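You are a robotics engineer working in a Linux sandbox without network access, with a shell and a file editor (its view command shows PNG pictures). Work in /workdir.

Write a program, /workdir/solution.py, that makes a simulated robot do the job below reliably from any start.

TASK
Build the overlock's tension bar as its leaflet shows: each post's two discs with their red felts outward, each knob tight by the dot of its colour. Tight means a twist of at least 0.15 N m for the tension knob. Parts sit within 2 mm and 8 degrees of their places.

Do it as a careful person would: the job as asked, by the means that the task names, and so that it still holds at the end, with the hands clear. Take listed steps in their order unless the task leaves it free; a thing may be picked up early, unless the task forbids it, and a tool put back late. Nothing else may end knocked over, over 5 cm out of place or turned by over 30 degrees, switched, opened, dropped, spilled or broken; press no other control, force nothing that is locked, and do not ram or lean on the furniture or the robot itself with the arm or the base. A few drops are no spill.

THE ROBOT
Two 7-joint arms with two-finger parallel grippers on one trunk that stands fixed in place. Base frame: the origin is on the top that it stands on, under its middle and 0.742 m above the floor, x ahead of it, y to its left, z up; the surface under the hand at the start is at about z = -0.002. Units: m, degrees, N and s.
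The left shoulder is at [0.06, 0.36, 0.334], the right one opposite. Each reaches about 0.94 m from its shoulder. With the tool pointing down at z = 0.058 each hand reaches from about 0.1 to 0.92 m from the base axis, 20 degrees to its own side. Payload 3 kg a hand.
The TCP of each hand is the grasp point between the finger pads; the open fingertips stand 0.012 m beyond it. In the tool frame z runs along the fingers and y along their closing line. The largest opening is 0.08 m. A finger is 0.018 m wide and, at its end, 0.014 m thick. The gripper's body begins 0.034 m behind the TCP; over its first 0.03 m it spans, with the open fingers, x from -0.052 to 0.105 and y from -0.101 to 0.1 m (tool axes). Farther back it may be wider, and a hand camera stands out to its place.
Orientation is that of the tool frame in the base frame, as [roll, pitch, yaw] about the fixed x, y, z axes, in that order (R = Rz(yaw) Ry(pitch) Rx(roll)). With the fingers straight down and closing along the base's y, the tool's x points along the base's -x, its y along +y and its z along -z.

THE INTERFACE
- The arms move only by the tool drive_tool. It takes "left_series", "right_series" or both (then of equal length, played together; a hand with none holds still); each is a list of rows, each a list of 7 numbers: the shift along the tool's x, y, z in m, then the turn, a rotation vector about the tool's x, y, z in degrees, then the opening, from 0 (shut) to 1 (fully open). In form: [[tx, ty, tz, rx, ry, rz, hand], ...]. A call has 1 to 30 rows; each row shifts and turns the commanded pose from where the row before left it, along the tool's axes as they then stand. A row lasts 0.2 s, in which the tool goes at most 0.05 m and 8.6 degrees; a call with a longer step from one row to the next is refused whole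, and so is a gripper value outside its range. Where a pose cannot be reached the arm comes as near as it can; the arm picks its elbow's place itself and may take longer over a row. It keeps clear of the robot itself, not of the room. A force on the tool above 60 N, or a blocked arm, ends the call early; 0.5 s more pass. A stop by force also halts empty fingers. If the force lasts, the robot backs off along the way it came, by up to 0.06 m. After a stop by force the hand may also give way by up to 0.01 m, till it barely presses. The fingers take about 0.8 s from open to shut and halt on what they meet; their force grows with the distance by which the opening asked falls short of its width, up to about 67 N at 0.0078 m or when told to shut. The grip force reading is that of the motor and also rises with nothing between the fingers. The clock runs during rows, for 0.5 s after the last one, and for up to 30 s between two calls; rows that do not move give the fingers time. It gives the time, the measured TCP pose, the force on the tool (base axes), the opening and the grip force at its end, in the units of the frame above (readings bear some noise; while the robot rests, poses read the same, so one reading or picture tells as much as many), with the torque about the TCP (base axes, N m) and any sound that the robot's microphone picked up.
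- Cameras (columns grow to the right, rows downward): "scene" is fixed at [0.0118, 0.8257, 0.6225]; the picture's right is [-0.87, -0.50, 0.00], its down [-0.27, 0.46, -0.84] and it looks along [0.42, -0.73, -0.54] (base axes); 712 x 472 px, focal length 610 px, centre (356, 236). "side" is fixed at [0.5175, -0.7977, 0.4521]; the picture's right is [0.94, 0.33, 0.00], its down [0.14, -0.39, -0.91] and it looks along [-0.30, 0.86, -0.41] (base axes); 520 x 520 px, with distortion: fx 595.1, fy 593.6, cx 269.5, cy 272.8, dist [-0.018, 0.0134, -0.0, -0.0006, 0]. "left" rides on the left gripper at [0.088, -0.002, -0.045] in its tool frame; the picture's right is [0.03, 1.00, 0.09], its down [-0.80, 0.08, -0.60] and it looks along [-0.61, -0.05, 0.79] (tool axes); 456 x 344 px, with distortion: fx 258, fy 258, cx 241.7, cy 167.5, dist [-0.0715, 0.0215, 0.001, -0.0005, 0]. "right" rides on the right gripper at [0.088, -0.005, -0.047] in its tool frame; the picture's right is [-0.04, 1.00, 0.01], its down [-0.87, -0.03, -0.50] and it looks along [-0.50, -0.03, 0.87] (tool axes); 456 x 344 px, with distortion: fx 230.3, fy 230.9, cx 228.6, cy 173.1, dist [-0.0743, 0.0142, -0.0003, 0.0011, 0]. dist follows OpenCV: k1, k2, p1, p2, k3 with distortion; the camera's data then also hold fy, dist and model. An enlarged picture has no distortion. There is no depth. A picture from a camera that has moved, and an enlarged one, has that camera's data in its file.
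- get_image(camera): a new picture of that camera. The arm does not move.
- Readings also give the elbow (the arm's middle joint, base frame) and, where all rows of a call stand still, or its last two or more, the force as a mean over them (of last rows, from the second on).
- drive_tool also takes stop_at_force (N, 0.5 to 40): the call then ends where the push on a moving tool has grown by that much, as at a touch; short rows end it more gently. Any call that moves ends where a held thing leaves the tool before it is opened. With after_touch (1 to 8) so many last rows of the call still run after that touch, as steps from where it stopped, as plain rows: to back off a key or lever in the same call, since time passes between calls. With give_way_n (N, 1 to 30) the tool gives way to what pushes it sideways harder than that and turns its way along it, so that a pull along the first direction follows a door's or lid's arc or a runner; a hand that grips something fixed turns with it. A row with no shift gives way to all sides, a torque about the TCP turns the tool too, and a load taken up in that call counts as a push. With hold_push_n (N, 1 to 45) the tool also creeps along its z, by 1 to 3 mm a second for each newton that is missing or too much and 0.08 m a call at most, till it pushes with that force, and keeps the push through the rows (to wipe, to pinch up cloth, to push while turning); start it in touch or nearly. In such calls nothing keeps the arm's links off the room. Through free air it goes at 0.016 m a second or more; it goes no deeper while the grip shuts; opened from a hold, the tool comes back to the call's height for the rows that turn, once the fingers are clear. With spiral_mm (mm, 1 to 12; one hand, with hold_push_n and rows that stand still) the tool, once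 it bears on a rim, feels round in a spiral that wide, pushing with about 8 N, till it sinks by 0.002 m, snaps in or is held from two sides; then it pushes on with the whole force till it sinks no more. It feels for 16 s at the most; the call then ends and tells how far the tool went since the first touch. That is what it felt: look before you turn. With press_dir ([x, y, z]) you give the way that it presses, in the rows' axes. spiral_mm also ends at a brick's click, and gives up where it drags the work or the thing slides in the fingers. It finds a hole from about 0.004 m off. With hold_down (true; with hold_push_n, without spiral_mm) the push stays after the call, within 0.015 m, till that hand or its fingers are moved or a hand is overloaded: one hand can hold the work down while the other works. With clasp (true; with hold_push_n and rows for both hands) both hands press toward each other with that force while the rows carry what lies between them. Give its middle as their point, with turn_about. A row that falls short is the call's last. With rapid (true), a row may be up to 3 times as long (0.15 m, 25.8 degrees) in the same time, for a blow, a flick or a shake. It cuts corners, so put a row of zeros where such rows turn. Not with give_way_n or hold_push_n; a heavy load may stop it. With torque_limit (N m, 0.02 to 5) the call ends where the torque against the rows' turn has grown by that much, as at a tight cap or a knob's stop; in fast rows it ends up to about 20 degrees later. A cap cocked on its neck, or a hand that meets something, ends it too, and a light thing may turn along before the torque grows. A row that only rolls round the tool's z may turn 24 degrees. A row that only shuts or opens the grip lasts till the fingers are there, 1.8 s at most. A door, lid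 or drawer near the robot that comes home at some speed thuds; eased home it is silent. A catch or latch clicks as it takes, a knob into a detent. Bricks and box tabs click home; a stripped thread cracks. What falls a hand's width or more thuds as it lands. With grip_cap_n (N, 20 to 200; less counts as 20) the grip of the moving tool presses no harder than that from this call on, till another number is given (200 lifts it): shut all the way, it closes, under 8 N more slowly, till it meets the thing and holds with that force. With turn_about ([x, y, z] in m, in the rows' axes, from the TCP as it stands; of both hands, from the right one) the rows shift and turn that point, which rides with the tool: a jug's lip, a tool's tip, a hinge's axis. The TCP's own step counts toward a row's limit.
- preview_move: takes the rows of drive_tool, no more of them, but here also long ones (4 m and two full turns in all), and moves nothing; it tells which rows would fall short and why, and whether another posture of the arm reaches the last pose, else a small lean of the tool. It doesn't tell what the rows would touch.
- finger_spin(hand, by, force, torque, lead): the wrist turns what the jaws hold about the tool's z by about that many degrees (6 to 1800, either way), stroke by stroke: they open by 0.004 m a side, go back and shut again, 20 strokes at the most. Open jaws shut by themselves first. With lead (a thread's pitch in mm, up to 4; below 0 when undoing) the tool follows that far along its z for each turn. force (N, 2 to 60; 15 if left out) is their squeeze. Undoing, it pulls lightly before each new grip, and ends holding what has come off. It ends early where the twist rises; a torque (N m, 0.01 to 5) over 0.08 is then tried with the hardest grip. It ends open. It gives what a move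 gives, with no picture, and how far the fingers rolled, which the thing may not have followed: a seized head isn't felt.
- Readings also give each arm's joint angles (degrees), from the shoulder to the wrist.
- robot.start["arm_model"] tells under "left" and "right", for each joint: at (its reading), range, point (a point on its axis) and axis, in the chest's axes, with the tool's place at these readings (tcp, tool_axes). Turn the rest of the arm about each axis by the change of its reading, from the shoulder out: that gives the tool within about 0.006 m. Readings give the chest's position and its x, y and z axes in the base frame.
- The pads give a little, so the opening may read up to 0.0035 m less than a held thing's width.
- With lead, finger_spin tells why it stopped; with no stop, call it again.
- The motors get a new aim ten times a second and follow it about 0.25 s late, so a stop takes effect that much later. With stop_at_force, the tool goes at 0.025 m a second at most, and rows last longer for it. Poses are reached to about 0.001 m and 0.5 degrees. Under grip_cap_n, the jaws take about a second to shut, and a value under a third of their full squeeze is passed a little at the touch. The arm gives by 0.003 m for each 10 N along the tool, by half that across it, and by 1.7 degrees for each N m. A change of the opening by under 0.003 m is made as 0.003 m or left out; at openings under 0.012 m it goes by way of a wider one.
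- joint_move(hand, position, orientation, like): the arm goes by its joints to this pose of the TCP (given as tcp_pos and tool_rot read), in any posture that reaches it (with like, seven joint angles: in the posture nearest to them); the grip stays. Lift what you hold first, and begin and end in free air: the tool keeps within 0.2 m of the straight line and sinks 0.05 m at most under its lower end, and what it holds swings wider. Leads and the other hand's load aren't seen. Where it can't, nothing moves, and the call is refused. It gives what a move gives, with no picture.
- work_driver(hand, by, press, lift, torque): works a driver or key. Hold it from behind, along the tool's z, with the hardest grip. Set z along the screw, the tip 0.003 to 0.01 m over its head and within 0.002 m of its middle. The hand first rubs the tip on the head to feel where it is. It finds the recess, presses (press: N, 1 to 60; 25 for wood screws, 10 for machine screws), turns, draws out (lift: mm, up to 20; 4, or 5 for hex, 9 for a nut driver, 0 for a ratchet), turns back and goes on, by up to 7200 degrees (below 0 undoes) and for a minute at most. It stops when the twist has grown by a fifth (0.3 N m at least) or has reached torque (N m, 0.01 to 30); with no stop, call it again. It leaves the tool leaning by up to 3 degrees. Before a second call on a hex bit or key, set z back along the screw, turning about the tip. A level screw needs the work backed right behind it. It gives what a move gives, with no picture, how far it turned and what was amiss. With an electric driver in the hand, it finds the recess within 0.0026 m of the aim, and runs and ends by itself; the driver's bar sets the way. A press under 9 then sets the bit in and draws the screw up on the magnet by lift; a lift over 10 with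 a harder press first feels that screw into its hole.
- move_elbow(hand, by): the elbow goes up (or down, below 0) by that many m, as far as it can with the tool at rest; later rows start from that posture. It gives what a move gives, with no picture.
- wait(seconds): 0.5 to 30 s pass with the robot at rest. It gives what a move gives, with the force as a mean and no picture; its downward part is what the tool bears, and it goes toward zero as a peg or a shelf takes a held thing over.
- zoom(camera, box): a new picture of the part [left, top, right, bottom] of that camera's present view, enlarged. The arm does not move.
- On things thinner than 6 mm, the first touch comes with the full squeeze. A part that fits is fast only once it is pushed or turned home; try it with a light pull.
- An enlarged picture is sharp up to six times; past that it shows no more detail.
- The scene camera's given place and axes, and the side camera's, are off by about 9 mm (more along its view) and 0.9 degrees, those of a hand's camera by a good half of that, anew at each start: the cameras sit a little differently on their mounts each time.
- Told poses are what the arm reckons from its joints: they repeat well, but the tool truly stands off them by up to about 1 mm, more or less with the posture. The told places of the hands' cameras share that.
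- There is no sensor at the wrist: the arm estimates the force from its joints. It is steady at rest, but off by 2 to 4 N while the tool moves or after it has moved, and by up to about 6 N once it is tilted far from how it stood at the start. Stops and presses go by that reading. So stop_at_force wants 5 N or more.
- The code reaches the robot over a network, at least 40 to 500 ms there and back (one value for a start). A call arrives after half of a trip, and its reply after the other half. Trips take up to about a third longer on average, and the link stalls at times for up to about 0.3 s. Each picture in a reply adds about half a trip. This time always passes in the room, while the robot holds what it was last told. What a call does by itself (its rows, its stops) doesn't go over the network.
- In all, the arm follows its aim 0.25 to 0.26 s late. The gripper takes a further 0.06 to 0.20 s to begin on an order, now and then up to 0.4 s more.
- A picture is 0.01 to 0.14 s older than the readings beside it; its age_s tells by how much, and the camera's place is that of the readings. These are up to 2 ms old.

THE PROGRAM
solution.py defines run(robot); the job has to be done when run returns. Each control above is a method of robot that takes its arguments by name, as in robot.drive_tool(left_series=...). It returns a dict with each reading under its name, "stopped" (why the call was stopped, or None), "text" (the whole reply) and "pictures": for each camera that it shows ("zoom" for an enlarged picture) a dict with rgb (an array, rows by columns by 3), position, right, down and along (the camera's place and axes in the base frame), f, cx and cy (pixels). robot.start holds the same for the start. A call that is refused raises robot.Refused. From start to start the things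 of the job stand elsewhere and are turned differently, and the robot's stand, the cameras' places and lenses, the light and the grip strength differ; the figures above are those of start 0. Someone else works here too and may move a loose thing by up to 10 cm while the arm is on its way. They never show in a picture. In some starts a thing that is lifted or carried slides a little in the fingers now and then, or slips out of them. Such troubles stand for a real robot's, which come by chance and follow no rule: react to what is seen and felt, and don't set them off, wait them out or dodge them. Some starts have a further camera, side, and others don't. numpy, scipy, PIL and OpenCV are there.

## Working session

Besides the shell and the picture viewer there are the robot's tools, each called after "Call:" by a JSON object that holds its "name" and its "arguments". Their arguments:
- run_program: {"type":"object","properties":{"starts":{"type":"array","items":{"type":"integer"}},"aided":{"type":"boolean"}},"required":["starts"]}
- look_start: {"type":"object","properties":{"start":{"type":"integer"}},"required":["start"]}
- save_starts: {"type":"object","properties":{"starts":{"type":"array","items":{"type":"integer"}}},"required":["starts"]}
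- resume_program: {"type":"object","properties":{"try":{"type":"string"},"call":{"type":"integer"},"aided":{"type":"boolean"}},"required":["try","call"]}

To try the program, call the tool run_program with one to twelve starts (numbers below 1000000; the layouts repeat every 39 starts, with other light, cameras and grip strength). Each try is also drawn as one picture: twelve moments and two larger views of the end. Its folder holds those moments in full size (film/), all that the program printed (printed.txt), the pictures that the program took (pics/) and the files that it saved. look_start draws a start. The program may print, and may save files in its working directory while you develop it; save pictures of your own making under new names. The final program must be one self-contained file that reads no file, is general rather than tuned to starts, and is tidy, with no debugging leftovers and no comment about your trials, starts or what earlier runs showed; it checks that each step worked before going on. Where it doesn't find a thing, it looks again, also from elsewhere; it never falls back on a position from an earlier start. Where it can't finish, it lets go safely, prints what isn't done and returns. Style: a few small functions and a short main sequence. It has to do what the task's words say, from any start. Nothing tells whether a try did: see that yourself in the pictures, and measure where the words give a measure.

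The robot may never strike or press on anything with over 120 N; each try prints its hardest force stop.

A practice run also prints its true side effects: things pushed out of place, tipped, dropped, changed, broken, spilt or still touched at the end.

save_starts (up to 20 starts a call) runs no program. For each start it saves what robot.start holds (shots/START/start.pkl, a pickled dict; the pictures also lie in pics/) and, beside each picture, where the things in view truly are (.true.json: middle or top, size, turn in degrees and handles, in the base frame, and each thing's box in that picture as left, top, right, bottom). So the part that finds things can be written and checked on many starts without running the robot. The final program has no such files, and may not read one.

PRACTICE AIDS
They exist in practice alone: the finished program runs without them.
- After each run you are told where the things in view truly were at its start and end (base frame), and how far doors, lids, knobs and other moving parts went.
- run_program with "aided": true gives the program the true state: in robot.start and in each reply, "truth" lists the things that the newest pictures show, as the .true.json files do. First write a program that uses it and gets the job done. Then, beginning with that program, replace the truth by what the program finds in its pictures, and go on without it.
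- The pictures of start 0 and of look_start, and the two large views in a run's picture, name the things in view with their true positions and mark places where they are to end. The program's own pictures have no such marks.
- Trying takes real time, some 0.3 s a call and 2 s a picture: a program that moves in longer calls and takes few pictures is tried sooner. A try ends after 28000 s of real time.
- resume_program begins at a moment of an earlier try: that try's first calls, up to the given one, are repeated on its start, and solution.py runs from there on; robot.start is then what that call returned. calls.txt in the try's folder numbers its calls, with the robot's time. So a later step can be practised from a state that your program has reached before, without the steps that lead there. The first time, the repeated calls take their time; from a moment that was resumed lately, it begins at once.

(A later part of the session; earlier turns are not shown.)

```bash
cd /workdir && cat src/70_work.py
```

```text
# ---------------------------------------------------------------- the steps of the job

HEADINGS = range(0, 360, 15)
PITCHES = range(-36, 25, 6)
SLACK = 8 * MM
KNOB_GRIP, KNOB_GAP = pose(hanging(0).T, [0, 0, 2 * MM]), 2 * KNOB.radius + 12 * MM
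POST_TOP = POSTS[0, 2]
DROP = 2.5 * MM
SEATING_TWIST, FINAL_TWIST = 0.15, 0.25


def drag(bench, spot, way, play):
    """Sets the shut fingertips on a flat thing, whose top is at a spot or some play above it, and slides it along."""
    tools = [pose(hanging(heading, pitch), spot) @ pose(place=[-8 * MM * (pitch < 0), 0, -12 * MM])
             for heading in HEADINGS for pitch in (0, -10, -20)]
    options = [(arm, tool, 0.3 * angle_between(tool[:3, 2], -UP) + 4 * abs(tool[:3, 1] @ unit(way))) for arm in bench.arms for tool in tools]
    tool, arm = approach(bench, options, 0, 0.04), bench.arm
    arm.opening = 0
    arm.go(*route(bench, arm, shifted(tool, UP * 0.04)))
    arm.creep(shifted(tool, UP * -3 * MM), (play + 4.5 * MM, 0))
    print("DRAG", spot, way, (arm.place[2] - tool[2, 3]) * 1000, arm.joints)  # DEV
    if arm.place[2] < tool[2, 3] + play:
        arm.move(shifted(arm.aim, UP * -3 * MM), shifted(arm.aim, way - UP * 3 * MM), step=1.5 * MM)
    print("DRAGGED", (arm.place[2] - bench.table) * 1000, bench.robot.last[arm.side + "_wrist_force"])  # DEV
    arm.go(shifted(arm.aim, UP * 0.04), step=0.01)


def slide_board(bench, base):
    """Where a part lies too close to an arm's base to be taken, slides its board out a little."""
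    places = np.array([part.place for part in bench.parts]).reshape(-1, 3) * [1, 1, 0]
    if length(places - base).min(initial=1) > 0.16:
        return
    nearest = places[length(places - base).argmin()]
    way = unit(nearest - base) * min(0.17 - length(nearest - base), 0.035)
    offsets = np.mgrid[-30:31:10, -30:31:10, 0:1].reshape(3, -1).T * MM
    around = places[length(places - nearest) < 0.19].mean(0) + offsets
    spot = around[(np.minimum(length(around[:, None] - places).min(1), 0.04) - 0.3 * length(offsets)).argmax()]
    drag(bench, spot + UP * (bench.table + BOARD), way, 3.5 * MM)
    for y in STRIPS:
        scan(bench, 0.3, y * np.sign(base[1]))


def draw_out(bench, place):
    """Slides a disc that the fingers can't take toward the side where the ground looks plain and nothing is in the way."""
    view, ways = look_down(bench, 0.3, place[1]).look(place, 0.055), ring(1)[:, 0]
    colours = sample(view.logs, view.project(place + ways * np.arange(18, 50, 3)[:, None, None] * MM))
    unrest = ndimage.gaussian_filter1d(length(colours - np.median(colours[:4], (0, 1))).mean(0), 4, mode="wrap")
    room = length(((place + 0.03 * ways)[:, None] - bench.obstacles(bench.arm, place))[..., :2]).min(1)
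    way = ways[(unrest - 6 * np.minimum(room, 0.07)).argmin()]
    drag(bench, np.r_[place[:2], bench.table + 2 * FELT_UP.half] + 4 * MM * way, 0.03 * way, BOARD + 2 * MM)
    scan(bench, 0.3, place[1])


def depth_for(shape):
    """How far beyond the TCP a part's middle is held, so that the fingertips stay above the pins of the boards."""
    return 3.5 * MM if shape in (FELT_UP, DOME_UP) else 19.5 * MM - shape.half


def grasps(bench, part, shape, index):
    """The ways to take a part that is meant for a post: across its axis or, where it lies on its side, by its ends."""
    tilt = angle_between(part.axis, UP)
    rotations = [swing(UP, part.axis) @ hanging(heading, pitch) for heading in HEADINGS for pitch in (0, -10, -20, -25, -30) if tilt < 45]
    rotations += [hanging(bearing_of(part.axis) + back, pitch) for back in range(0, 360, 90 if tilt > 75 else 180) for pitch in PITCHES if tilt]
    post = pose(hanging(0), bench.on_post(index, POST_TOP))
    fitters = {arm: arm if part.shape is shape else bench.other(arm) for arm in bench.arms}
    costs = {arm: 1.5 * strain(fitter, post) + 15 * (fitter is bench.shunned) + 0.3 * (arm is not bench.arm) for arm, fitter in fitters.items()}
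    options = []
    for arm, rotation in itertools.product(bench.arms, rotations):
        askew = angle_between(rotation[:, 2], -part.axis)
        askew = min(askew, 180 - askew + 30 * (part.shape is not SPRING))
        depth = 7 * MM if tilt > 60 else depth_for(part.shape) + askew * 0.09 * MM
        tool = pose(rotation, part.place - rotation[:, 2] * depth)
        leaning = angle_between(rotation[:, 2], -UP) * (0.3 if arm.reach(tool) < NEAREST_REACH else 0.05)
        blind = 3 * bench.hides(part.place, arm, shifted(tool, UP * 0.03))
        options.append((arm, tool, costs[arm] + leaning + blind + np.interp(askew, [0, 10, 20, 40, 90], [0, 1, 4.5, 6.5, 18])))
    return options


def pinpoint(bench, part, views):
    """Takes another view of a loose part and refines its pose; if it doesn't lie as it did, notes what is there instead."""
    if bench.hides(part.place, bench.arm, bench.arm.pose):
        return
    views.append(bench.arm.look(part.place, 0.026))
    placed, score = catch(part.shape, part.pose, views[-1], [2, 2, 4, 8, 8, 8], 8 * MM, (0, -2, 2, -4, 4, -7, 7))
    kind = kind_of(views[-1], part.shape, placed)
    print("   seen", kind, fmt(placed), "%.2f" % score)  # DEV
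    other = identify(views[-1], part.place) if score < 0.75 or not kind else None
    if other and (other.score > score + 0.1 or not kind):
        print("   other", other.kind, name(other), fmt(other.pose), "%.2f" % other.score, check(bench, other))  # DEV
        bench.parts[bench.parts.index(part)] = other
        raise Trouble("it lies differently")
    if score < part.shape.least or not kind:
        bench.parts.remove(part)
        scan(bench, 0.3, part.place[1], 0.15)
        raise Trouble("it is no longer where it was")
    part.pose = fit(part.shape, placed, views, [2, 2, 2, 5, 5, 5], reaches=COARSE_TO_FINE[1:])[0]
    part.kind = part.kind if part.kind.endswith(kind) else kind


def grip(bench, arm, part):
    """Shuts an arm's fingers on a part; the face toward the wrist counts as its upper one from then on."""
    require(apply(inverse(arm.pose), part.place)[2] - part.shape.half < 11 * MM, "something keeps the fingers from it")
    arm.set_opening(0)
    print("   gap %.1f" % (arm.gap * 1000), arm.joints)  # DEV
    shape, held = part.shape, inverse(arm.pose) @ part.pose
    free, half_width = ([0, 1, 0], shape.half) if abs(held[1, 2]) > 0.7 else ([1, 0, 1], shape.radius)
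    require(-5 * MM < arm.gap - 2 * half_width < 1.5 * MM, "the fingers did not close on it")
    held = pose(swing(held[:3, 2], held[:3, 2] * free) @ held[:3, :3], held[:3, 3] * [1, 0, 1])
    if held[2, 2] > 0:
        shape, held = SPRING if shape is SPRING else shape.flipped, held @ pose(turn([180, 0, 0]))
    bench.arm, bench.held, bench.gripped = arm, Part(shape, part.kind, held, part.score), held


def pick(bench, kind, shape, index):
    """Takes a loose part between the fingers and lifts it."""
    part = find(bench, kind, shape)
    if kind == "disc" and bench.attempts(part.place) % 3 == 2:
        draw_out(bench, part.place)
        part = find(bench, kind, shape)
    opening = 2 * shape.radius + SLACK
    tool = approach(bench, grasps(bench, part, shape, index), opening, 0.03)
    arm, views, place, axis = bench.arm, [], part.place, part.axis

    def grasp():
        require(kind.endswith(part.kind), f"this is a {part.kind}")
        require(angle_between(axis, part.axis) < 12, "it lies differently")
        return pose(swing(axis, part.axis), part.place) @ shifted(tool, -place)

    arm.opening = opening
    if not arm.tucked:
        arm.go(*route(bench, arm, tool)[:-1])
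        pinpoint(bench, part, views)
    arm.go(shifted(grasp(), UP * 0.03), step=0.02)
    pinpoint(bench, part, views)
    print("   part", fmt(part.pose), check(bench, part))  # DEV
    arm.creep(grasp(), (0.014, 0))
    grip(bench, arm, part)
    bench.parts.remove(part)
    arm.go(shifted(arm.aim, UP * 0.03), step=0.006)
    inspect_held(bench)


def inspect_held(bench):
    """Measures anew how the part sits in the fingers, in the tool's frame; returns by how many degrees it has tipped."""
    arm, held, before = bench.arm, bench.held, bench.held.pose
    require(arm.gap > held.shape.radius, "it slipped out of the fingers")
    view = arm.look(apply(arm.pose, held.place), 0.019)
    view.tool = pose()
    for tips in ([0], range(-72, 73, 12)):
        fits = [catch(held.shape, nudged(bench.gripped, [0, 0, 0, 0, tip, 0]), view, [0.8, 0.2, 1.5, 2, 6, 2], 7 * MM) for tip in tips]
        placed, score = max(fits, key=lambda found: found[1] - 0.045 * np.sqrt(angle_between(found[0][:3, 2], before[:3, 2])))
        if score > held.shape.least + 0.14:
            break
    print("   held", fmt(placed), "%.2f" % score, "on bar", fmt(inverse(bench.bar) @ arm.pose @ placed))  # DEV
    require(score > 0.45, "it is not to be seen in the fingers")
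    held.pose = placed
    if length((placed - bench.gripped)[:3, 3]) > 2 * MM or angle_between(placed[:3, 2], bench.gripped[:3, 2]) > 5:
        bench.gripped = pose(placed[:3, :3], placed[:3, 3] * [1, 0, 1])
    return angle_between(before[:3, 2], placed[:3, 2])


def set_down(bench):
    """Puts the held part on a bare, open place, so nearly upright that it settles on its end."""
    arm, held = bench.arm, bench.held
    use(bench, arm)
    arm.go(*route(bench, arm, lookout(arm, 0.3, 0)))
    places, unrest = bare_places(arm.overview(), bench.table)
    room = length((places[:, None] - bench.obstacles(arm))[..., :2]).min(1)
    costs = 20 * unrest + np.interp(room, [0, 0.04, 0.08], [50, 5, 0]) + [3 * strain(arm, pose(hanging(0), place)) for place in places]
    opening, options = 2 * held.shape.radius + SLACK, []
    for index, heading, pitch in itertools.product(np.argsort(costs)[:6], HEADINGS[::2], PITCHES):
        axis, offset = (hanging(heading, pitch) @ held.pose[:3, 2:]).T
        tool = pose(hanging(heading, pitch), places[index] + UP * (held.shape.half * axis[2] + held.shape.radius * length(axis[:2])) - offset)
        options.append((arm, tool, costs[index] - costs.min() + 0.25 * angle_between(axis, UP) + 50 * (arm.reach(tool) < NEAREST_REACH)))
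    tool = approach(bench, options, opening, 0.03)
    arm.go(*route(bench, arm, shifted(tool, UP * 0.03)), step=0.02)
    arm.creep(tool, (0.014, 0))
    bench.parts.append(Part(held.shape, held.kind, pose(place=apply(arm.pose, held.place)), held.score))
    bench.held = None
    arm.set_opening(opening)
    arm.go(shifted(arm.aim, UP * 0.03), step=0.01)


def turn_over(bench):
    """Passes the held part to the other hand, which takes it from its other face."""
    giver, taker, held = bench.arm, bench.other(bench.arm), bench.held
    opening = 2 * held.shape.radius + 12 * MM
    use(bench, giver)
    go_to_middle(bench, giver)
    taker.set_opening(opening)
    try:
        for arm, joints in zip((giver, taker), FACING_JOINTS):
            arm.swing_to(joints)
        inspect_held(bench)
        placed = giver.pose @ held.pose
        along, across = placed[:3, 2], unit(np.cross(placed[:3, 2], giver.pose[:3, 1]))
        across *= np.sign(across @ taker.pose[:3, 1])
        tool = pose(np.transpose([np.cross(across, along), across, along]), placed[:3, 3] - along * depth_for(held.shape))
        require(length(turn_of(inverse(taker.pose) @ tool)) < 45, "it sits too far askew to be passed on")
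        taker.go(shifted(tool, along * -0.035), step=0.01)
        taker.go(shifted(tool, taker.aim[:3, 3] - taker.place), step=0.005, stop_at_force=10)
        grip(bench, taker, Part(held.shape, held.kind, placed, held.score))
    finally:
        bench.other(bench.arm).set_opening(opening)
        for arm, joints in ((bench.other(bench.arm), REST_JOINTS), (bench.arm, USUAL_JOINTS)):
            arm.move(arm.aim @ pose(place=UP * -0.05), step=0.01)
            arm.swing_to(joints)
    inspect_held(bench)


def refit_bar(bench, index):
    """Measures the bar anew about one post; if it is not where it was, finds it again and gives up this attempt."""
    near = [i for i in range(4) if abs(i - index) < 2]
    views = [bench.arm.look(apply(bench.bar, (DOTS[i] + POSTS[i]) / 2), 0.032) for i in near]
    views.append(bench.arm.look(bench.on_post(index, POST_TOP), 0.014))
    spread = [4, 4, 0.5, 0.15, 0.15, 2]
    guesses = [bench.bar] + [catch(bench.bar_shape, bench.bar, view, [4, 4, 0.01, 0.01, 0.01, 2], 10 * MM, (0,))[0] for view in views]
    placed, score = best(fit(bench.bar_shape, guess, views, spread, reaches=COARSE_TO_FINE) for guess in guesses)
    print("   bar", (apply(placed, POSTS[index]) - apply(bench.bar, POSTS[index])) * 1000, fmt(placed), "yaw %.1f" % bearing_of(placed[:, 0]), "%.2f" % score)  # DEV
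    if score < 0.5 or abs(placed[2, 3] - bench.bar[2, 3]) > 3.5 * MM:
        untuck(bench, bench.arm)
        bench.bar = bench.home = levelled(seek_bar(bench)[0])
        raise Trouble("the bar is no longer where it was")
    bench.bar = levelled(placed @ pose(place=POSTS[index])) @ pose(place=-POSTS[index])


def seat_of(bench, shape, index):
    """The height above the bar at which the next part's middle comes to rest on a post."""
    return shape.half + (POST_TOP - 0.7 * MM if shape is KNOB else bench.bar_shape.stacks[index])


def slide_on(bench, mouth, depth):
    """Lines the tool up over the pose in which the held part meets a post's end, and lowers it; returns whether the part went on.
    A knob goes only as far as the thread, and a folded arm is too stiff to press it there."""
    arm = bench.arm
    arm.creep(mouth, (2 * MM,))
    for _ in range(4):
        miss = (mouth[:3, 3] - arm.place) * [1, 1, 0]
        if length(miss) < 0.35 * MM:
            break
        arm.go(shifted(arm.aim, 0.7 * miss - UP * 0.2 * MM))
        print("   settle", ((arm.place - mouth[:3, 3]) * 1000).round(2))  # DEV
    lead_in = -0.5 * MM if bench.held.shape is KNOB and arm.joints[3] > 152 else 3 * MM
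    arm.move(shifted(arm.aim, UP * (mouth[2, 3] - lead_in - arm.place[2])), step=1.5 * MM, stop_at_force=6)
    require(inspect_held(bench) < 6, "it caught on the post's end")
    if bench.held.shape is KNOB:
        return True
    arm.move(shifted(arm.aim, UP * (mouth[2, 3] - depth - arm.place[2])), step=0.004, stop_at_force=7)
    print("   down", ((arm.place - mouth[:3, 3] + UP * depth) * 1000).round(2))  # DEV
    return arm.place[2] < mouth[2, 3] - 6 * MM


def thread(bench, index):
    """Lowers the held part over a post and lets go; where it lands on the post's end, it feels for it along the line of sight."""
    arm, held = bench.arm, bench.held
    opening, mouth, release = 2 * held.shape.radius + SLACK, POST_TOP + held.shape.half, seat_of(bench, held.shape, index) + DROP
    hover = mouth + (18 + 0.7 * angle_between(held.pose[:3, 2], -UP)) * MM
    across = bearing_of(bench.bar[:, 1])
    options = [(arm, holding(held.pose, bench.on_post(index, release), across + twist), 1 - np.cos(np.radians(2 * twist))) for twist in HEADINGS]
    heading = arm.polar(approach(bench, options, opening, hover - release))[3]

    def at(height, ahead=0):
        return holding(held.pose, bench.on_post(index, height) + turn(UP * heading)[:, 0] * ahead * MM, heading)

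    arm.go(*route(bench, arm, at(hover)))
    refit_bar(bench, index)
    inspect_held(bench)
    for ahead in (0, 0, -1.2, 1.2, -2.4, 2.4):
        arm.creep(at(mouth, ahead), (9 * MM, 5 * MM))
        inspect_held(bench)
        if slide_on(bench, at(mouth, ahead), mouth - release):
            break
        print("poke failed", ahead)  # DEV
        arm.go(raised(arm.aim, at(mouth + 4 * MM)[2, 3]), step=0.004)
    else:
        raise Trouble("it does not go over the post")
    arm.set_opening(opening)
    bench.held = None
    arm.go(raised(arm.aim, at(hover)[2, 3]), step=0.015)


def sight_on_post(bench, shape, index, height):
    """The part of this shape that is on a post at about this height, or None."""
    guess = pose(place=bench.on_post(index, height))
    view = bench.arm.look(guess[:3, 3], 0.022)
    placed, score = catch(shape, guess, view, [2, 2, 3, 3, 3, 1], 8 * MM)
    kind = kind_of(view, shape, placed)
    print("   on post", kind, fmt(inverse(bench.bar @ pose(place=FEET[index])) @ placed), "%.2f" % score)  # DEV
    return Part(shape, kind, placed, score) if score > shape.least and kind else None


def withdraw(bench):
    """After a mishap: opens the fingers unless they still hold the part, rises straight up, and draws in a stretched arm."""
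    arm = bench.arm
    if bench.held and arm.gap < bench.held.shape.radius:
        bench.held = None
    if not bench.held:
        arm.set_opening(max(arm.opening, min(arm.gap + SLACK, FULL_GAP)))
    arm.move(raised(arm.aim, np.interp(arm.polar(arm.aim)[0], [0.16, 0.22], [0.055, 0.1]) if arm.tucked else TRAVEL_HEIGHT), step=0.01)
    if arm.reach(arm.aim) > 0.72 and arm.place[2] > TRAVEL_HEIGHT - 0.02:
        arm.move(shifted(arm.aim, ([0.3, 0, 0] - arm.place) * [0.3, 0.3, 0]), step=0.02)


def persist(bench, what, step, *arguments):
    """Tries a step until it works, getting clear after each mishap; a hard knock uses up much of its patience."""
    bench.tried, bench.shunned, patience = [], None, 12
    while patience > 0:
        try:
            return step(bench, *arguments)
        except (Trouble, bench.robot.Refused) as trouble:
            print(f"{what}: {trouble}")
            patience -= 6 if "passed its limit" in str(trouble) else 1
            withdraw(bench)
    raise Trouble(f"{what} failed again and again")


def hover_over(bench, index):
    """Brings an empty hand over a post, by choice that of an arm which is well stretched, and measures the bar there."""
    tools = [holding(KNOB_GRIP, bench.on_post(index, seat_of(bench, KNOB, index)), heading) for heading in HEADINGS]
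    tool = approach(bench, [(arm, tool, 40 * max(0.52 - arm.reach(tool), 0)) for arm in bench.arms for tool in tools], KNOB_GAP, 0.035)
    bench.arm.opening = KNOB_GAP
    bench.arm.go(*route(bench, bench.arm, shifted(tool, UP * 0.035)))
    refit_bar(bench, index)


def confirm(bench, shape, index):
    """Whether the next part is to be seen in its place on a post; a knob that only perches on the post's end counts as loose."""
    seat = seat_of(bench, shape, index)
    part = sight_on_post(bench, shape, index, seat)
    bench.parts = [other for other in bench.parts if bench.is_loose(other.place)]
    if part and shape is KNOB and length((part.place - bench.on_post(index, 0))[:2]) > 2 * MM:
        bench.parts.append(part)
        return False
    if part:
        bench.bar_shape.stacks[index] = seat + shape.half
    return bool(part)


def mount(bench, kind, shape, index):
    """Puts a part on a post with the right face up, and makes sure that it sits there."""
    print("MOUNT", kind, index, name(Part(shape, kind, None, 0)))  # DEV
    foot = bench.on_post(index, 0)
    if not bench.held and bench.attempts(foot):
        hover_over(bench, index)
        if confirm(bench, shape, index):
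            return
    if bench.held and not bench.shunned and bench.attempts(foot, bench.arm) > 2:
        bench.shunned = bench.arm
        set_down(bench)
    if not bench.held:
        pick(bench, kind, shape, index)
    if angle_between(bench.held.pose[:3, 2], -UP) > 38:
        set_down(bench)
        bench.tried = []
        raise Trouble("it had to be stood upright first")
    if bench.held.shape is not shape:
        turn_over(bench)
    thread(bench, index)
    require(confirm(bench, shape, index), "it does not sit on its post")


def draw_back(bench, index):
    """The loose bar creeps while a knob is turned; this draws it back by that knob."""
    arm, way = bench.arm, (apply(bench.home, FEET[index]) - bench.on_post(index, 0)) * [1, 1, 0]
    if 6 * MM < length(way) < 35 * MM:
        print("the bar is drawn back", way * 1000)  # DEV
        arm.set_opening(2 * KNOB.radius - 2 * MM)
        arm.move(shifted(arm.aim, way), step=1.5 * MM, stop_at_force=12)


def follow_knob(bench, index):
    """Where a knob is on its post, or None; the loose bar may have gone along with it."""
    knob = sight_on_post(bench, KNOB, index, bench.bar_shape.stacks[index] - KNOB.half)
    if knob:
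        offset = knob.place - bench.on_post(index, 0)
        bench.bar = shifted(bench.bar, offset * [1, 1, 0])
        bench.bar_shape.stacks[index] = offset[2] + KNOB.half
    return knob


def cinch(arm, knob):
    """Turns a seated knob to the final twist and a little beyond; returns whether it took that twist.
    The hand presses down, with a share of what its grip can bear, so that the loose bar can't turn along."""
    arm.roll([-8] * 8)
    arm.creep(holding(KNOB_GRIP, knob.place, arm.polar(arm.pose)[3]), (0,))
    arm.set_opening(0)
    push = max(0.3 * arm.squeeze, 1)
    arm.roll([0] * 6, hold_push_n=push)
    tight = "torque" in str(arm.roll([2] * 22, hold_push_n=push, torque_limit=FINAL_TWIST))
    print("   cinch", arm.robot.last["stopped"], arm.squeeze)  # DEV
    if tight:
        arm.roll([0] * 6 + [2] * 10, hold_push_n=push)
    held = arm.robot.last[arm.side + "_wrist_torque"][2]  # DEV
    arm.set_opening(KNOB_GAP)
    print("   cinch twist %.2f" % (held - arm.robot.last[arm.side + "_wrist_torque"][2]))  # DEV
    return tight


def tighten(bench, kind, index):
    """Screws a knob down until it takes the twist; one that has come off is put on again first."""
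    print("TIGHTEN", index)  # DEV
    if bench.bar_shape.stacks[index] < POST_TOP:
        mount(bench, kind, KNOB, index)
    hover_over(bench, index)
    arm, knob = bench.arm, follow_knob(bench, index)
    if not knob:
        bench.bar_shape.stacks[index] = BOSS + 4 * FELT_UP.half + 2 * SPRING.half
        raise Trouble("it has come off")
    for turns in range(10):
        stopped = arm.creep(holding(KNOB_GRIP, knob.place, arm.polar(arm.pose)[3]), (0,) if turns else (0.022, 0))
        require(not stopped or arm.place[2] < knob.place[2] + 6 * MM, "something keeps the fingers from it")
        if turns:
            draw_back(bench, index)
        reply = bench.robot.finger_spin(hand=arm.side, by=720, lead=1.0, torque=SEATING_TWIST)
        arm.read(reply, resync=True)
        print("   spin", arm.side, arm.place * 1000, arm.joints, extra(reply))  # DEV
        arm.set_opening(KNOB_GAP)
        knob = follow_knob(bench, index)
        require(knob, "it got away from the fingers")
        if reply["stopped"] and knob.place[2] < bench.on_post(index, 42.5 * MM)[2] and cinch(arm, knob):
            arm.go(shifted(arm.aim, UP * 0.035), step=0.01)
            return
    raise Trouble("it does not get tight")
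```

```bash
cd /workdir && cat src/60_survey.py src/80_main.py
```

```text
# ---------------------------------------------------------------- getting to know the work place

STRIPS = (0.08, 0.24, 0.40)
COARSE_TO_FINE = (3, 2, 1, 0.6, 0.4, 0.35)


def lookout(arm, x, y, ahead=5):
    """The tool's pose in which its camera is high over this place and looks down, and so many degrees ahead."""
    axis = arm.camera[:3, 2]
    tool = pose(hanging(0, np.degrees(np.arctan2(-axis[0], axis[2])) - ahead))
    return shifted(tool, [x, y, 0.37] - apply(tool, arm.camera[:3, 3]))


def sight_bar(bench):
    """The bar's pose as the arm in use sees it from where it is, with the views; None if it doesn't see it."""
    arm = bench.arm
    rough = find_bar(arm.overview(), BAR_TOP)
    if rough is None:
        return None
    views = [arm.look(apply(rough, middle), 0.03) for middle in (DOTS + POSTS) / 2]
    placed, score = fit(bench.bar_shape, rough, views, [3, 3, 3, 1, 1, 1], reaches=COARSE_TO_FINE)
    print("  bar seen", arm.side, fmt(placed), "%.2f" % score)  # DEV
    return (placed, views) if score > 0.4 else None


def seek_bar(bench):
    arm = bench.arm
    for x, y in [(0.3, 0.08), (0.25, 0), (0.33, -0.1), (0.27, 0.2)]:
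        goal = lookout(arm, x, y * arm.sign)
        arm.go(*(route(bench, arm, goal) if bench.leaflets else [goal]))
        sight = sight_bar(bench)
        if sight:
            return sight
    raise Trouble("the bar is not to be seen")


def levelled(placed):
    return pose(turn(UP * bearing_of(placed[:, 0])), placed[:3, 3])


def solve_camera(arm, sights):
    """The camera's pose in the hand that makes the sights of the bar agree; the first, far one counts less."""
    marks, first = np.r_[DOTS, POSTS], levelled(sights[0][0])
    seen = [(views[0].tool, apply(inverse(views[0].pose) @ placed, marks)) for placed, views in sights]

    def errors(change):
        camera, bar = nudged(arm.mount, change[:6]), nudged(first, [*change[6:9], 0, 0, change[9]])
        gaps = np.array([apply(tool @ camera, points) - apply(bar, marks) for tool, points in seen]) / MM
        return np.r_[0.3 * gaps[0].ravel(), gaps[1:].ravel(), change[:3] / 20, change[3:6] / 1.5]

    return nudged(arm.mount, optimize.least_squares(errors, np.zeros(10)).x[:6])


def align_with_fingers(arm):
    """Settles the camera's height and roll in the hand, which the sights of the bar leave loose."""
    views = [arm.look(apply(arm.pose, [0.009, side * (arm.gap / 2 + 0.005), 0.008]), 0.014) for side in (-1, 1)]
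    tool = views[0].tool
    placed, score = best(fit(FingersShape(), shifted(tool, UP * dz * MM), views, [0.5, 0.5, 2, 0.01, 0.01, 0.01]) for dz in range(-5, 6))
    print("  fingers", fmt(inverse(tool) @ placed), "%.2f" % score)  # DEV
    if score > 0.6:
        arm.camera = inverse(placed) @ tool @ arm.camera


def calibrate(bench):
    """Finds the bar, and from several sights of it how the camera of the arm in use truly sits and what it sees as white."""
    arm = bench.arm
    sights = [seek_bar(bench)]
    rough = sights[0][0]
    for twist in (45, 125, -35):
        rotation = hanging(arm.middle_heading(rough, False) + twist * arm.sign)
        arm.go(pose(rotation, rough[:3, 3] + UP * 0.16))
        sights += filter(None, [sight_bar(bench)])
    require(len(sights) > 2, "the bar is not to be seen from close by")
    placed, views = sights[-1]
    seen = inverse(views[0].pose) @ placed
    arm.camera = solve_camera(arm, sights)
    align_with_fingers(arm)
    bench.bar = bench.home = levelled(views[0].pose @ seen)
    arm.white = np.median([colour_at(view, bench.bar @ pose(place=dot), [11], percent=65) for view, dot in zip(views, DOTS)], 0)
    print("CAL", arm.side, (inverse(arm.mount) @ arm.camera)[:3, 3] * 1000, turn_of(inverse(arm.mount) @ arm.camera), fmt(views[0].pose @ seen), arm.white)  # DEV
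    bench.robot.keep(arm.side, (arm.camera, arm.white))  # DEV


def look_down(bench, x, y):
    """Brings the nearer arm's camera high over a place, with the fingers out of its way; returns that arm."""
    arm = bench.arms[0 if y > 0 else 1]
    use(bench, arm)
    arm.opening = FULL_GAP
    arm.go(*route(bench, arm, lookout(arm, x, y)))
    return arm


def scan(bench, x, y, width=0.095, least=0.42):
    """Looks down from a place, and lists anew the loose parts on the strip of table that runs under it."""
    arm = look_down(bench, x, y)
    view, (normal, offset) = arm.overview(), bench.leaflets
    places = spots(view, bench.table + 0.02, [9, 13], least)
    places = places[(abs(places[:, 1] - y) < width) & (places @ normal > offset + 5 * MM)]
    places = places[length(places[:, None] - apply(bench.bar, DOTS)).min(1) > 4 * MM]
    bench.parts = [part for part in bench.parts if abs(part.place[1] - y) > width - 0.01 or not view.sees(part.place[None])[0]]
    for place in places[:24]:
        part = identify(arm.look(place, 0.028), view.on_level(view.project(place), bench.table + 0.014))
        if part and bench.is_loose(part.place):
            print("    spot", part.kind, name(part), fmt(part.pose), "%.2f" % part.score, check(bench, part))  # DEV
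            twins = [other for other in bench.parts if length((other.place - part.place)[:2]) < 14 * MM]
            bench.parts = [other for other in bench.parts if other not in twins] + [max(twins + [part], key=lambda twin: twin.score)]


def survey(bench):
    """Clears the view, and lets each arm find the bar, the leaflets and the parts on its side."""
    for arm in bench.arms:
        arm.opening = FULL_GAP
        arm.go(raised(arm.aim, arm.rest[2, 3]), arm.rest)
    views = []
    for arm in bench.arms:
        use(bench, arm)
        for y in STRIPS[::-1]:
            arm.go(lookout(arm, 0.3, y * arm.sign, ahead=35))
            views.append(arm.overview())
        calibrate(bench)
        bench.leaflets = find_leaflets(views, bench.table)
        require(bench.leaflets, "the leaflets are not to be seen")
        print("LEAF", bench.leaflets)  # DEV
        for y in STRIPS:
            scan(bench, 0.3, y * arm.sign)


def find(bench, kind, shape):
    """The loose part that suits best; where none is known for sure, it looks again, first nearby and then from other places."""
    def doubt(part):
        return (part.shape is not shape) + bench.attempts(part.place) / 3 + (part.kind != kind) / 3 + (1 - part.score) / 2

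    strips = sorted([*STRIPS, *np.negative(STRIPS)], key=lambda y: abs(y - bench.arm.place[1]))
    scans = [(0.3, y) for y in strips] + [(x, y * stretch, 0.2, 0.3) for x, stretch in ((0.25, 0.7), (0.35, 1.15)) for y in strips]
    for count, where in enumerate(scans):
        part = min((part for part in bench.parts if kind.endswith(part.kind)), key=doubt, default=None)
        if part and (doubt(part) < 1 or count >= len(strips)):
            return part
        scan(bench, *where)
    raise Trouble(f"no {kind} is to be seen")


# ---------------------------------------------------------------- the job

SPRINGS = {"yellow": "black", "red": "black", "green": "white", "blue": "white"}


def leaflet_steps():
    """The leaflet's steps in their order: what each is, its function and its arguments."""
    for layer, shape in (("disc", DOME_UP), ("disc", FELT_UP), ("{spring} spring", SPRING), ("{colour} knob", KNOB)):
        for index, colour in enumerate(COLOURS):
            kind = layer.format(spring=SPRINGS[colour], colour=colour)
            which = {DOME_UP: "lower ", FELT_UP: "upper "}.get(shape, "")
            yield f"the {which}{kind} on the {colour} post", mount, kind, shape, index
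            if shape is KNOB:
                yield f"tightening the {kind}", tighten, kind, index


def leave(bench):
    if bench.held:
        set_down(bench)
    use(bench, bench.arm)
    park(bench, bench.arm)


def run(robot):
    bench, steps = Bench(robot), list(leaflet_steps())
    try:
        survey(bench)
        print("PARTS", len(bench.parts), *sorted("%s:%.2f" % (p.kind[:4], p.score) for p in bench.parts))  # DEV
        if STOP == "survey": return  # DEV
        for arm in bench.arms:
            with suppress(Trouble):
                slide_board(bench, arm.base)
        while steps:
            persist(bench, *steps[0])
            del steps[0]
    except (Trouble, robot.Refused) as trouble:
        print(f"Giving up: {trouble}. Not done:", ", ".join(step[0] for step in steps))
    with suppress(Trouble, robot.Refused):
        if bench.leaflets:
            persist(bench, "getting clear", leave)
    print("DONE" if not steps else "FAILED")  # DEV
```

```bash
cd /workdir && cat src/50_bench.py src/40_spots.py
```

```text
# ---------------------------------------------------------------- the work place, and getting about in it

def column(place, radius, height):
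    """Points on the flank of an upright cylinder."""
    levels = np.linspace(height, 0, int(height / 0.02) + 1, endpoint=False)
    return np.concatenate([ring(radius, z, int(8 + radius / 0.004))[:, 0] + place for z in levels])


def hand_boxes(opening):
    """Low and high corners of the hand's body, its plug, camera and wrist, and the fingers' tips and roots."""
    y = opening / MM / 2
    body = [[(-32, -103, -95), (32, 103, -34)], [(-52, -40, -95), (-32, 40, -34)],
            [(32, -20, -85), (110, 20, -42)], [(-55, -55, -290), (55, 55, -95)]]
    finger = np.array([[(-9, y, -8), (9, y + 17, 12)], [(-11, y, -34), (11, y + 27, -8)]])
    return np.sort(np.concatenate([body, finger, finger * [1, -1, 1]]), axis=1) * MM


class Bench:
    """What the robot knows of its work place."""

    def __init__(self, robot):
        self.robot = robot
        self.arms = [Arm(robot, side) for side in ("left", "right")]
        self.bar, self.home, self.bar_shape, self.leaflets = None, None, BarShape(), None
        self.parts, self.tried, self.shunned = [], [], None
        self.held, self.gripped = None, None

    @property
    def table(self):
        return self.bar[2, 3] - BAR_TOP

    def other(self, arm):
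        return self.arms[arm is self.arms[0]]

    def on_post(self, index, height):
        return apply(self.bar, FEET[index] + UP * height)

    def attempts(self, place, arm=None):
        """How often an arm, or either, has been sent to a place during this step."""
        return sum(arm in (None, other) and length((tool[:3, 3] - place)[:2]) < 0.02 for other, tool in self.tried)

    def is_loose(self, place):
        """Whether a part at this place would be neither on a post nor inside the bar."""
        local = apply(inverse(self.bar), place)
        return length((FEET - local)[:, :2]).min() > 16 * MM and (local[2] > BLOCK[1, 2] or any(abs(local[:2]) > BLOCK[1, :2]))

    def hides(self, place, arm, tool):
        """Whether the bar's block keeps a place from the camera of a hand in this pose."""
        sight = apply(inverse(self.bar), np.linspace(place, apply(tool, arm.camera[:3, 3]), 100))
        return np.all((sight > BLOCK[0]) & (sight < BLOCK[1]), 1).any()

    def obstacles(self, arm, target=None):
        """Points on all that the hand has to keep clear of, but for what stands right at a target."""
        top = [(x, y, 0) for x in np.linspace(*BLOCK[:, 0] / MM, 27) for y in np.linspace(*BLOCK[:, 1] / MM, 9)]
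        guides = [(x + side, 25.5, z) for x in FEET[:, 0] / MM for side in (-5, 5) for z in (8, 16)]
        things = [apply(self.bar, np.array(top + guides) * MM), column(UP * self.table, 0.075, 0.12)]
        for foot, stack in zip(apply(self.bar, FEET), self.bar_shape.stacks):
            things += [column(foot, 3 * MM, POSTS[0, 2]), column(foot, 13.5 * MM, stack)]
        things += [apply(part.pose, part.shape.edges[::5, 0] * MM) for part in self.parts]
        things += [column(other.base, 0.095, 0.4) for other in self.arms] + [column(self.other(arm).base + UP * 0.17, 0.135, 0.23)]
        return np.concatenate([points for points in things if target is None or length((points - target)[:, :2]).max() > 19 * MM])

    def clearance(self, tool, opening, obstacles):
        """The hand's least distance from the obstacles, the leaflets and the table, where a board may lie; below 0 where they meet."""
        boxes = hand_boxes(opening)
        local = apply(inverse(tool), obstacles)
        local = local[length(local[:, :2]) < 0.14, None]
        outside = np.maximum(boxes[:, 0] - local, local - boxes[:, 1])
        gaps = length(np.maximum(outside, 0)) + np.minimum(outside.max(-1), 0)
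        corners = apply(tool, boxes[:, list(itertools.product((0, 1), repeat=3)), range(3)])
        normal, offset = self.leaflets
        height = corners[:4, :, 2].min() - self.table
        return min(gaps.min(initial=1), (corners @ normal).min() - offset - 3 * MM, max(height - BOARD, min(height, MM)))


def holding(held, place, heading, axis=UP):
    """The tool's pose that puts a part (held: its pose in the tool) at a place, with its axis along a direction."""
    rotation = swing(UP, axis) @ swing(hanging(heading) @ held[:3, 2], UP) @ hanging(heading)
    return pose(rotation, place - rotation @ held[:3, 3])


def strain(arm, tool):
    """How awkward a pose's distance is for an arm."""
    return np.interp(arm.reach(tool), [0.15, 0.16, 0.2, NEAREST_REACH - MM, NEAREST_REACH, 0.38, 0.62, 0.77, 0.81],
                     [50, 3.5, 2.8, 2.8, 1, 0, 0, 2.5, 50])


def awkwardness(bench, arm, tool, opening, obstacles):
    """How badly a pose suits an arm: by its reach, its wrist's range, the room about the hand and earlier failures."""
    twist = abs(wrap(arm.polar(tool)[3] - arm.middle_heading(tool, arm.reach(tool) < NEAREST_REACH)))
    room = bench.clearance(tool, opening, obstacles) / MM
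    failures = sum(other is arm and length((old - tool)[:3, 3]) < 0.02 and length(turn_of(inverse(old) @ tool)) < 35 for other, old in bench.tried)
    return (strain(arm, tool) + np.interp(twist, [0, 110, 145, 170], [0, 0.5, 2, 50])
            + np.interp(room, [-20, 0, 2, 8], [80, 8, 2.5, 0]) + 2 * failures)


def route(bench, arm, goal):
    """Way points: up, across at a height that is clear, and down to the goal."""
    if arm.tucked:
        angles = [arm.polar(tool)[1::2] * arm.sign for tool in (arm.aim, goal)]
        return [arm.at(TUCKED_REACH, bearing, TRAVEL_HEIGHT, heading - bearing) for bearing, heading in angles] + [goal]
    obstacles = bench.obstacles(arm)
    for height in np.arange(TRAVEL_HEIGHT, 0.3, 0.03):
        ways = [backed(arm.aim, height), backed(goal, height)]
        rooms = [bench.clearance(tool, arm.opening, obstacles) for tool in (ways[0], *arm.between(*ways, 0.03, 12))]
        if min(rooms) >= min(10 * MM, rooms[0] - 3 * MM, rooms[-1] - 3 * MM):
            break
    return ways + [goal]


def go_to_middle(bench, arm):
    _, bearing, _, heading = arm.polar(arm.aim) * arm.sign
    arm.go(*route(bench, arm, arm.at(0.33, -40, 0.19, heading - bearing)))


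def straighten(bench, arm):
    """Brings an arm back to the usual posture, over the middle of the table."""
    if arm.tucked:
        arm.move(route(bench, arm, arm.aim)[0])
        arm.swing_to(TUCKED_JOINTS)
    else:
        go_to_middle(bench, arm)
    arm.swing_to(USUAL_JOINTS)


def untuck(bench, arm):
    """Straightens an arm that is tucked or whose elbow has strayed."""
    if max(abs(arm.joints[[2, 4]])) > 60:
        straighten(bench, arm)


def tuck(bench, arm, tool):
    """Tucks an arm, and swings it round by its joints till it faces a pose."""
    if arm.tucked:
        arm.move(route(bench, arm, arm.aim)[0])
    else:
        go_to_middle(bench, arm)
        arm.swing_to(TUCKED_JOINTS)
    _, bearing, _, heading = (arm.polar(tool) - arm.polar(arm.tool_at(TUCKED_JOINTS))) * arm.sign
    arm.swing_to(TUCKED_JOINTS + [-bearing, 0, 0, 0, 0, 0, np.clip(heading - bearing, -160, 160)])
    print("   tucked", arm.side, arm.joints)  # DEV


def park(bench, arm):
    if length(arm.place - arm.rest[:3, 3]) > 0.02:
        untuck(bench, arm)
        arm.go(*route(bench, arm, arm.rest))


def use(bench, arm, tool=None):
    """Sends the other arm to rest, and gives this one the posture that suits a pose."""
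    park(bench, bench.other(arm))
    bench.arm = arm
    if tool is not None and arm.reach(tool) < NEAREST_REACH:
        tuck(bench, arm, tool)
    else:
        untuck(bench, arm)


def gets_to(bench, arm, tool, hover):
    """Readies an arm for a pose, and tells whether it gets there: from where it is, or else from the usual posture."""
    use(bench, arm, tool)
    above = shifted(tool, UP * hover)
    if arm.can_reach(*route(bench, arm, above), tool):
        return True
    if arm.tucked or length(arm.joints - USUAL_JOINTS) < 10:
        return False
    print("   straighten", arm.side, arm.joints)  # DEV
    straighten(bench, arm)
    return arm.can_reach(*route(bench, arm, above), tool)


def approach(bench, options, opening, hover):
    """Takes the best of some options (arm, pose, extra cost) that is in reach, and readies its arm."""
    obstacles = {arm: bench.obstacles(arm, tool[:3, 3]) for arm, tool in {arm: tool for arm, tool, _ in options[::-1]}.items()}
    costs = [awkwardness(bench, arm, tool, opening, obstacles[arm]) + extra for arm, tool, extra in options]
    for index in np.argsort(costs)[:40]:
        arm, tool, _ = options[index]
        if costs[index] < 30 and gets_to(bench, arm, tool, hover):
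            print("  option", arm.side, "cost %.1f (best %.1f) reach %.2f lean %.0f room %.1f" % (costs[index], min(costs), arm.reach(tool), angle_between(tool[:3, 2], -UP), bench.clearance(tool, opening, obstacles[arm]) * 1000), arm.polar(tool))  # DEV
            bench.tried.append((arm, tool))
            return tool
    bench.tried.append(options[0][:2])
    raise Trouble("no hand can get there")


# ---------------------------------------------------------------- finding the things in pictures

WORK_AREA = np.stack(np.mgrid[80:640, -620:620], -1) * MM
HUES, LEAST_CHROMA = np.array([50, 358, 140, 218]), (0.6, 0.4, 0.2, 0.3)


def spots(view, z, radii, least):
    """Middles of round things with one of these radii (mm) near a level, the plainest first."""
    places = np.dstack([WORK_AREA, np.full(WORK_AREA.shape[:2], z)])
    pixels = view.project(places)
    logs = sample(view.logs, pixels)
    grain = ((cv2.Sobel(logs, -1, 0, 1) + 1j * cv2.Sobel(logs, -1, 1, 0)) ** 2).sum(2)
    grain *= view.shows(pixels) / (abs(grain) + 0.02)
    offsets = np.arange(-18, 19)[:, None] + 1j * np.arange(-18, 19)
    roundness = 0
    for radius in radii:
        band = np.exp(-(abs(offsets) - radius) ** 2 / 4)
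        kernel = band / band.sum() * np.exp(2j * np.angle(offsets))
        roundness = np.maximum(roundness, cv2.filter2D(grain.real, -1, kernel.real) + cv2.filter2D(grain.imag, -1, kernel.imag))
    peaks = (roundness == ndimage.maximum_filter(roundness, 25)) & (roundness > least)
    found = places[peaks][np.argsort(-roundness[peaks])]
    return found[view.sees(found)]


def bare_places(view, z):
    """Places on a level in the middle of the table, with how much the colour varies about each."""
    places = np.mgrid[200:420:30, -240:241:30, 0:1].reshape(3, -1).T * MM + UP * z
    places = places[view.sees(places)]
    patch = np.mgrid[-24:25:1.5, -24:25:1.5, 0:1].reshape(3, -1).T * MM
    return places, np.ptp(sample(view.logs, view.project(places[:, None] + patch)), axis=1).max(1)


def colour_at(view, placed, radii, z=0.0, percent=50):
    """The log colour along circles (mm) about the z axis of a pose."""
    points = np.stack([ring(radius, z)[:, 0] for radius in radii]) * MM
    return np.percentile(sample(view.logs, view.project(apply(placed, points))), percent, axis=(0, 1))


def chroma(colours):
    """Hue and saturation of log colours, as complex numbers."""
    return colours @ np.exp(2j * np.pi * np.arange(3) / 3)


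def likeness(colour):
    """How strongly a log colour, taken against white, shows each of the four paints (0 to 1)."""
    return np.exp(-(wrap(np.angle(chroma(colour), deg=True) - HUES) / 30) ** 2) * min(abs(chroma(colour)) / 0.35, 1)


def find_bar(view, z):
    """The rough pose of the bar, whose top is near level z, from the row of its dots; None if it is not in view."""
    places = spots(view, z, [8], 0.3)[:40]
    paints = np.array([likeness(colour_at(view, pose(place=p), [2, 4]) - colour_at(view, pose(place=p), [12.5], percent=65)) for p in places])
    most, row = 2.2, None
    for a, b in itertools.permutations(places, 2):
        if abs(length(b - a) - 62 * MM) < 8 * MM:
            gaps = length(places - (a + np.outer([-1, 0, 1, 2], b - a))[:, None])
            votes = paints[gaps.argmin(1), range(4)] * (gaps.min(1) < 5 * MM)
            if votes.sum() > most:
                most, row = votes.sum(), np.polyfit(DOTS[:, 0], places[gaps.argmin(1)], 1, w=votes)
    if row is None:
        return None
    along, middle = row
    return pose(turn(UP * bearing_of(along)), view.eye + (middle - view.eye) / length(along)) @ pose(place=-DOTS.mean(0))


def stereo_points(a, b):
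    """The places of the features that two views share."""
    sift = cv2.SIFT_create(contrastThreshold=0.015)
    (keys_a, looks_a), (keys_b, looks_b) = (sift.detectAndCompute(cv2.cvtColor(v.rgb, cv2.COLOR_RGB2GRAY), None) for v in (a, b))
    if not keys_a or not keys_b:
        return np.zeros((0, 3))
    pairs = cv2.BFMatcher(crossCheck=True).match(looks_a, looks_b)
    rays_a, rays_b = a.rays([keys_a[m.queryIdx].pt for m in pairs]), b.rays([keys_b[m.trainIdx].pt for m in pairs])
    normals = np.cross(rays_a, rays_b)
    depths = (np.cross(b.eye - a.eye, rays_b) * normals).sum(1) / np.maximum(length(normals) ** 2, 1e-9)
    meet = (abs(unit(normals) @ (b.eye - a.eye)) < 3 * MM) & (depths > 0.15) & (depths < 0.9)
    return (a.eye + rays_a * depths[:, None])[meet]


def find_leaflets(views, table):
    """The plane (normal and offset) of the leaflets, which lean back by 30 degrees; None if the views don't show it."""
    points = np.concatenate([stereo_points(a, b) for a, b in zip(views, views[1:])])
    points = points[(points[:, 2] > table + 0.03) & (points[:, 0] > 0.3)]
    most, plane = 15, None
    for bearing in np.arange(-30, 30, 0.5):
        normal = turn(UP * bearing) @ turn([0, -60, 0]) @ UP
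        offsets = points @ normal
        votes = np.exp(-((offsets[:, None] - offsets) / (3 * MM)) ** 2).sum(1)
        if votes.max(initial=0) > most:
            most, plane = votes.max(), (normal, offsets[votes.argmax()])
    return plane


@dataclass(eq=False)
class Part:
    shape: Round
    kind: str
    pose: np.ndarray
    score: float

    @property
    def place(self):
        return self.pose[:3, 3]

    @property
    def axis(self):
        return self.pose[:3, 2] if angle_between(self.pose[:3, 2], UP) > 6 else UP


def spring_kind(view, placed):
    """Light and shade play on a spring's cap, but the wall of its bore stays black or light."""
    eye = apply(inverse(placed), view.eye)
    if 12 < angle_between(eye, UP) < 65:
        wall = colour_at(view, placed @ pose(place=unit(eye * [1, 1, 0]) * -1.8 * MM), [0.4, 0.8], 8) - view.arm.white
        return "white spring" if wall.mean() > -1.35 else "black spring"
    cap = colour_at(view, placed, [5, 6, 7], 8) - view.arm.white
    return "black spring" if cap.mean() < -0.7 and angle_between(eye, UP) < 65 else "spring"


def kind_of(view, shape, placed):
    """Names a part by its colour, as far as the view tells it; None if the colour doesn't suit its shape."""
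    if shape is SPRING:
        return spring_kind(view, placed)
    if shape in (FELT_UP, DOME_UP):
        red = likeness(colour_at(view, placed, [7.5, 9, 10.5], 2, 35) - view.arm.white)[1] > 0.4
        return "disc" if red == (shape is FELT_UP) else None
    points = apply(placed, np.stack([ring(10.5, z)[:, 0] for z in (8, 0)]) * MM)
    colours = sample(view.logs, view.project(points)).reshape(-1, 3) - view.arm.white
    vivid = colours[np.argsort(abs(chroma(colours)))[len(colours) * 4 // 5]]
    rim = colour_at(view, placed, [12], 9) - view.arm.white if shape is KNOB.flipped else vivid
    paint = likeness(vivid).argmax()
    return f"{COLOURS[paint]} knob" if likeness(rim)[paint] > 0.35 and abs(chroma(vivid)) > LEAST_CHROMA[paint] else None


def tilted(tilt, count):
    return [turn(UP * bearing) @ turn([0, tilt, 0]) for bearing in np.arange(count) * 360 / count]


UPRIGHT = [(shape, np.eye(3)) for shape in (FELT_UP, DOME_UP, SPRING, KNOB, KNOB.flipped)]
TOPPLED = ([(shape, axes) for shape, _ in UPRIGHT for axes in tilted(17, 6) + tilted(35, 12)]
           + [(shape, axes) for shape in (SPRING, KNOB) for axes in tilted(90, 25)])


def identify(view, place):
    """The part near a place that explains a view best, however it lies; None if there is none."""
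    def promise(guess):
        shape, placed = guess[0], pose(guess[1], place)
        outline = apply(placed, shape.outline(view, placed)[0])[::2]
        return best_shift(view, outline, 10 * MM, 0.8 * MM)[1] if len(outline) > 15 else 0

    def explain(shape, axes, play):
        placed, score = catch(shape, pose(axes, place), view, [5, 5, 6, play, play, play], 11 * MM, depths=(0,))
        return Part(shape, kind_of(view, shape, placed), placed, score)

    parts = [explain(*guess, 2) for guess in UPRIGHT]
    if not any(part.kind and part.score > 0.8 for part in parts):
        parts += [explain(*guess, 8) for guess in sorted(TOPPLED, key=promise)[-8:]]
    parts = [part for part in parts if part.kind and part.score > part.shape.least]
    return max(parts, key=lambda part: part.score + 0.05 * (part.axis is UP), default=None)
```

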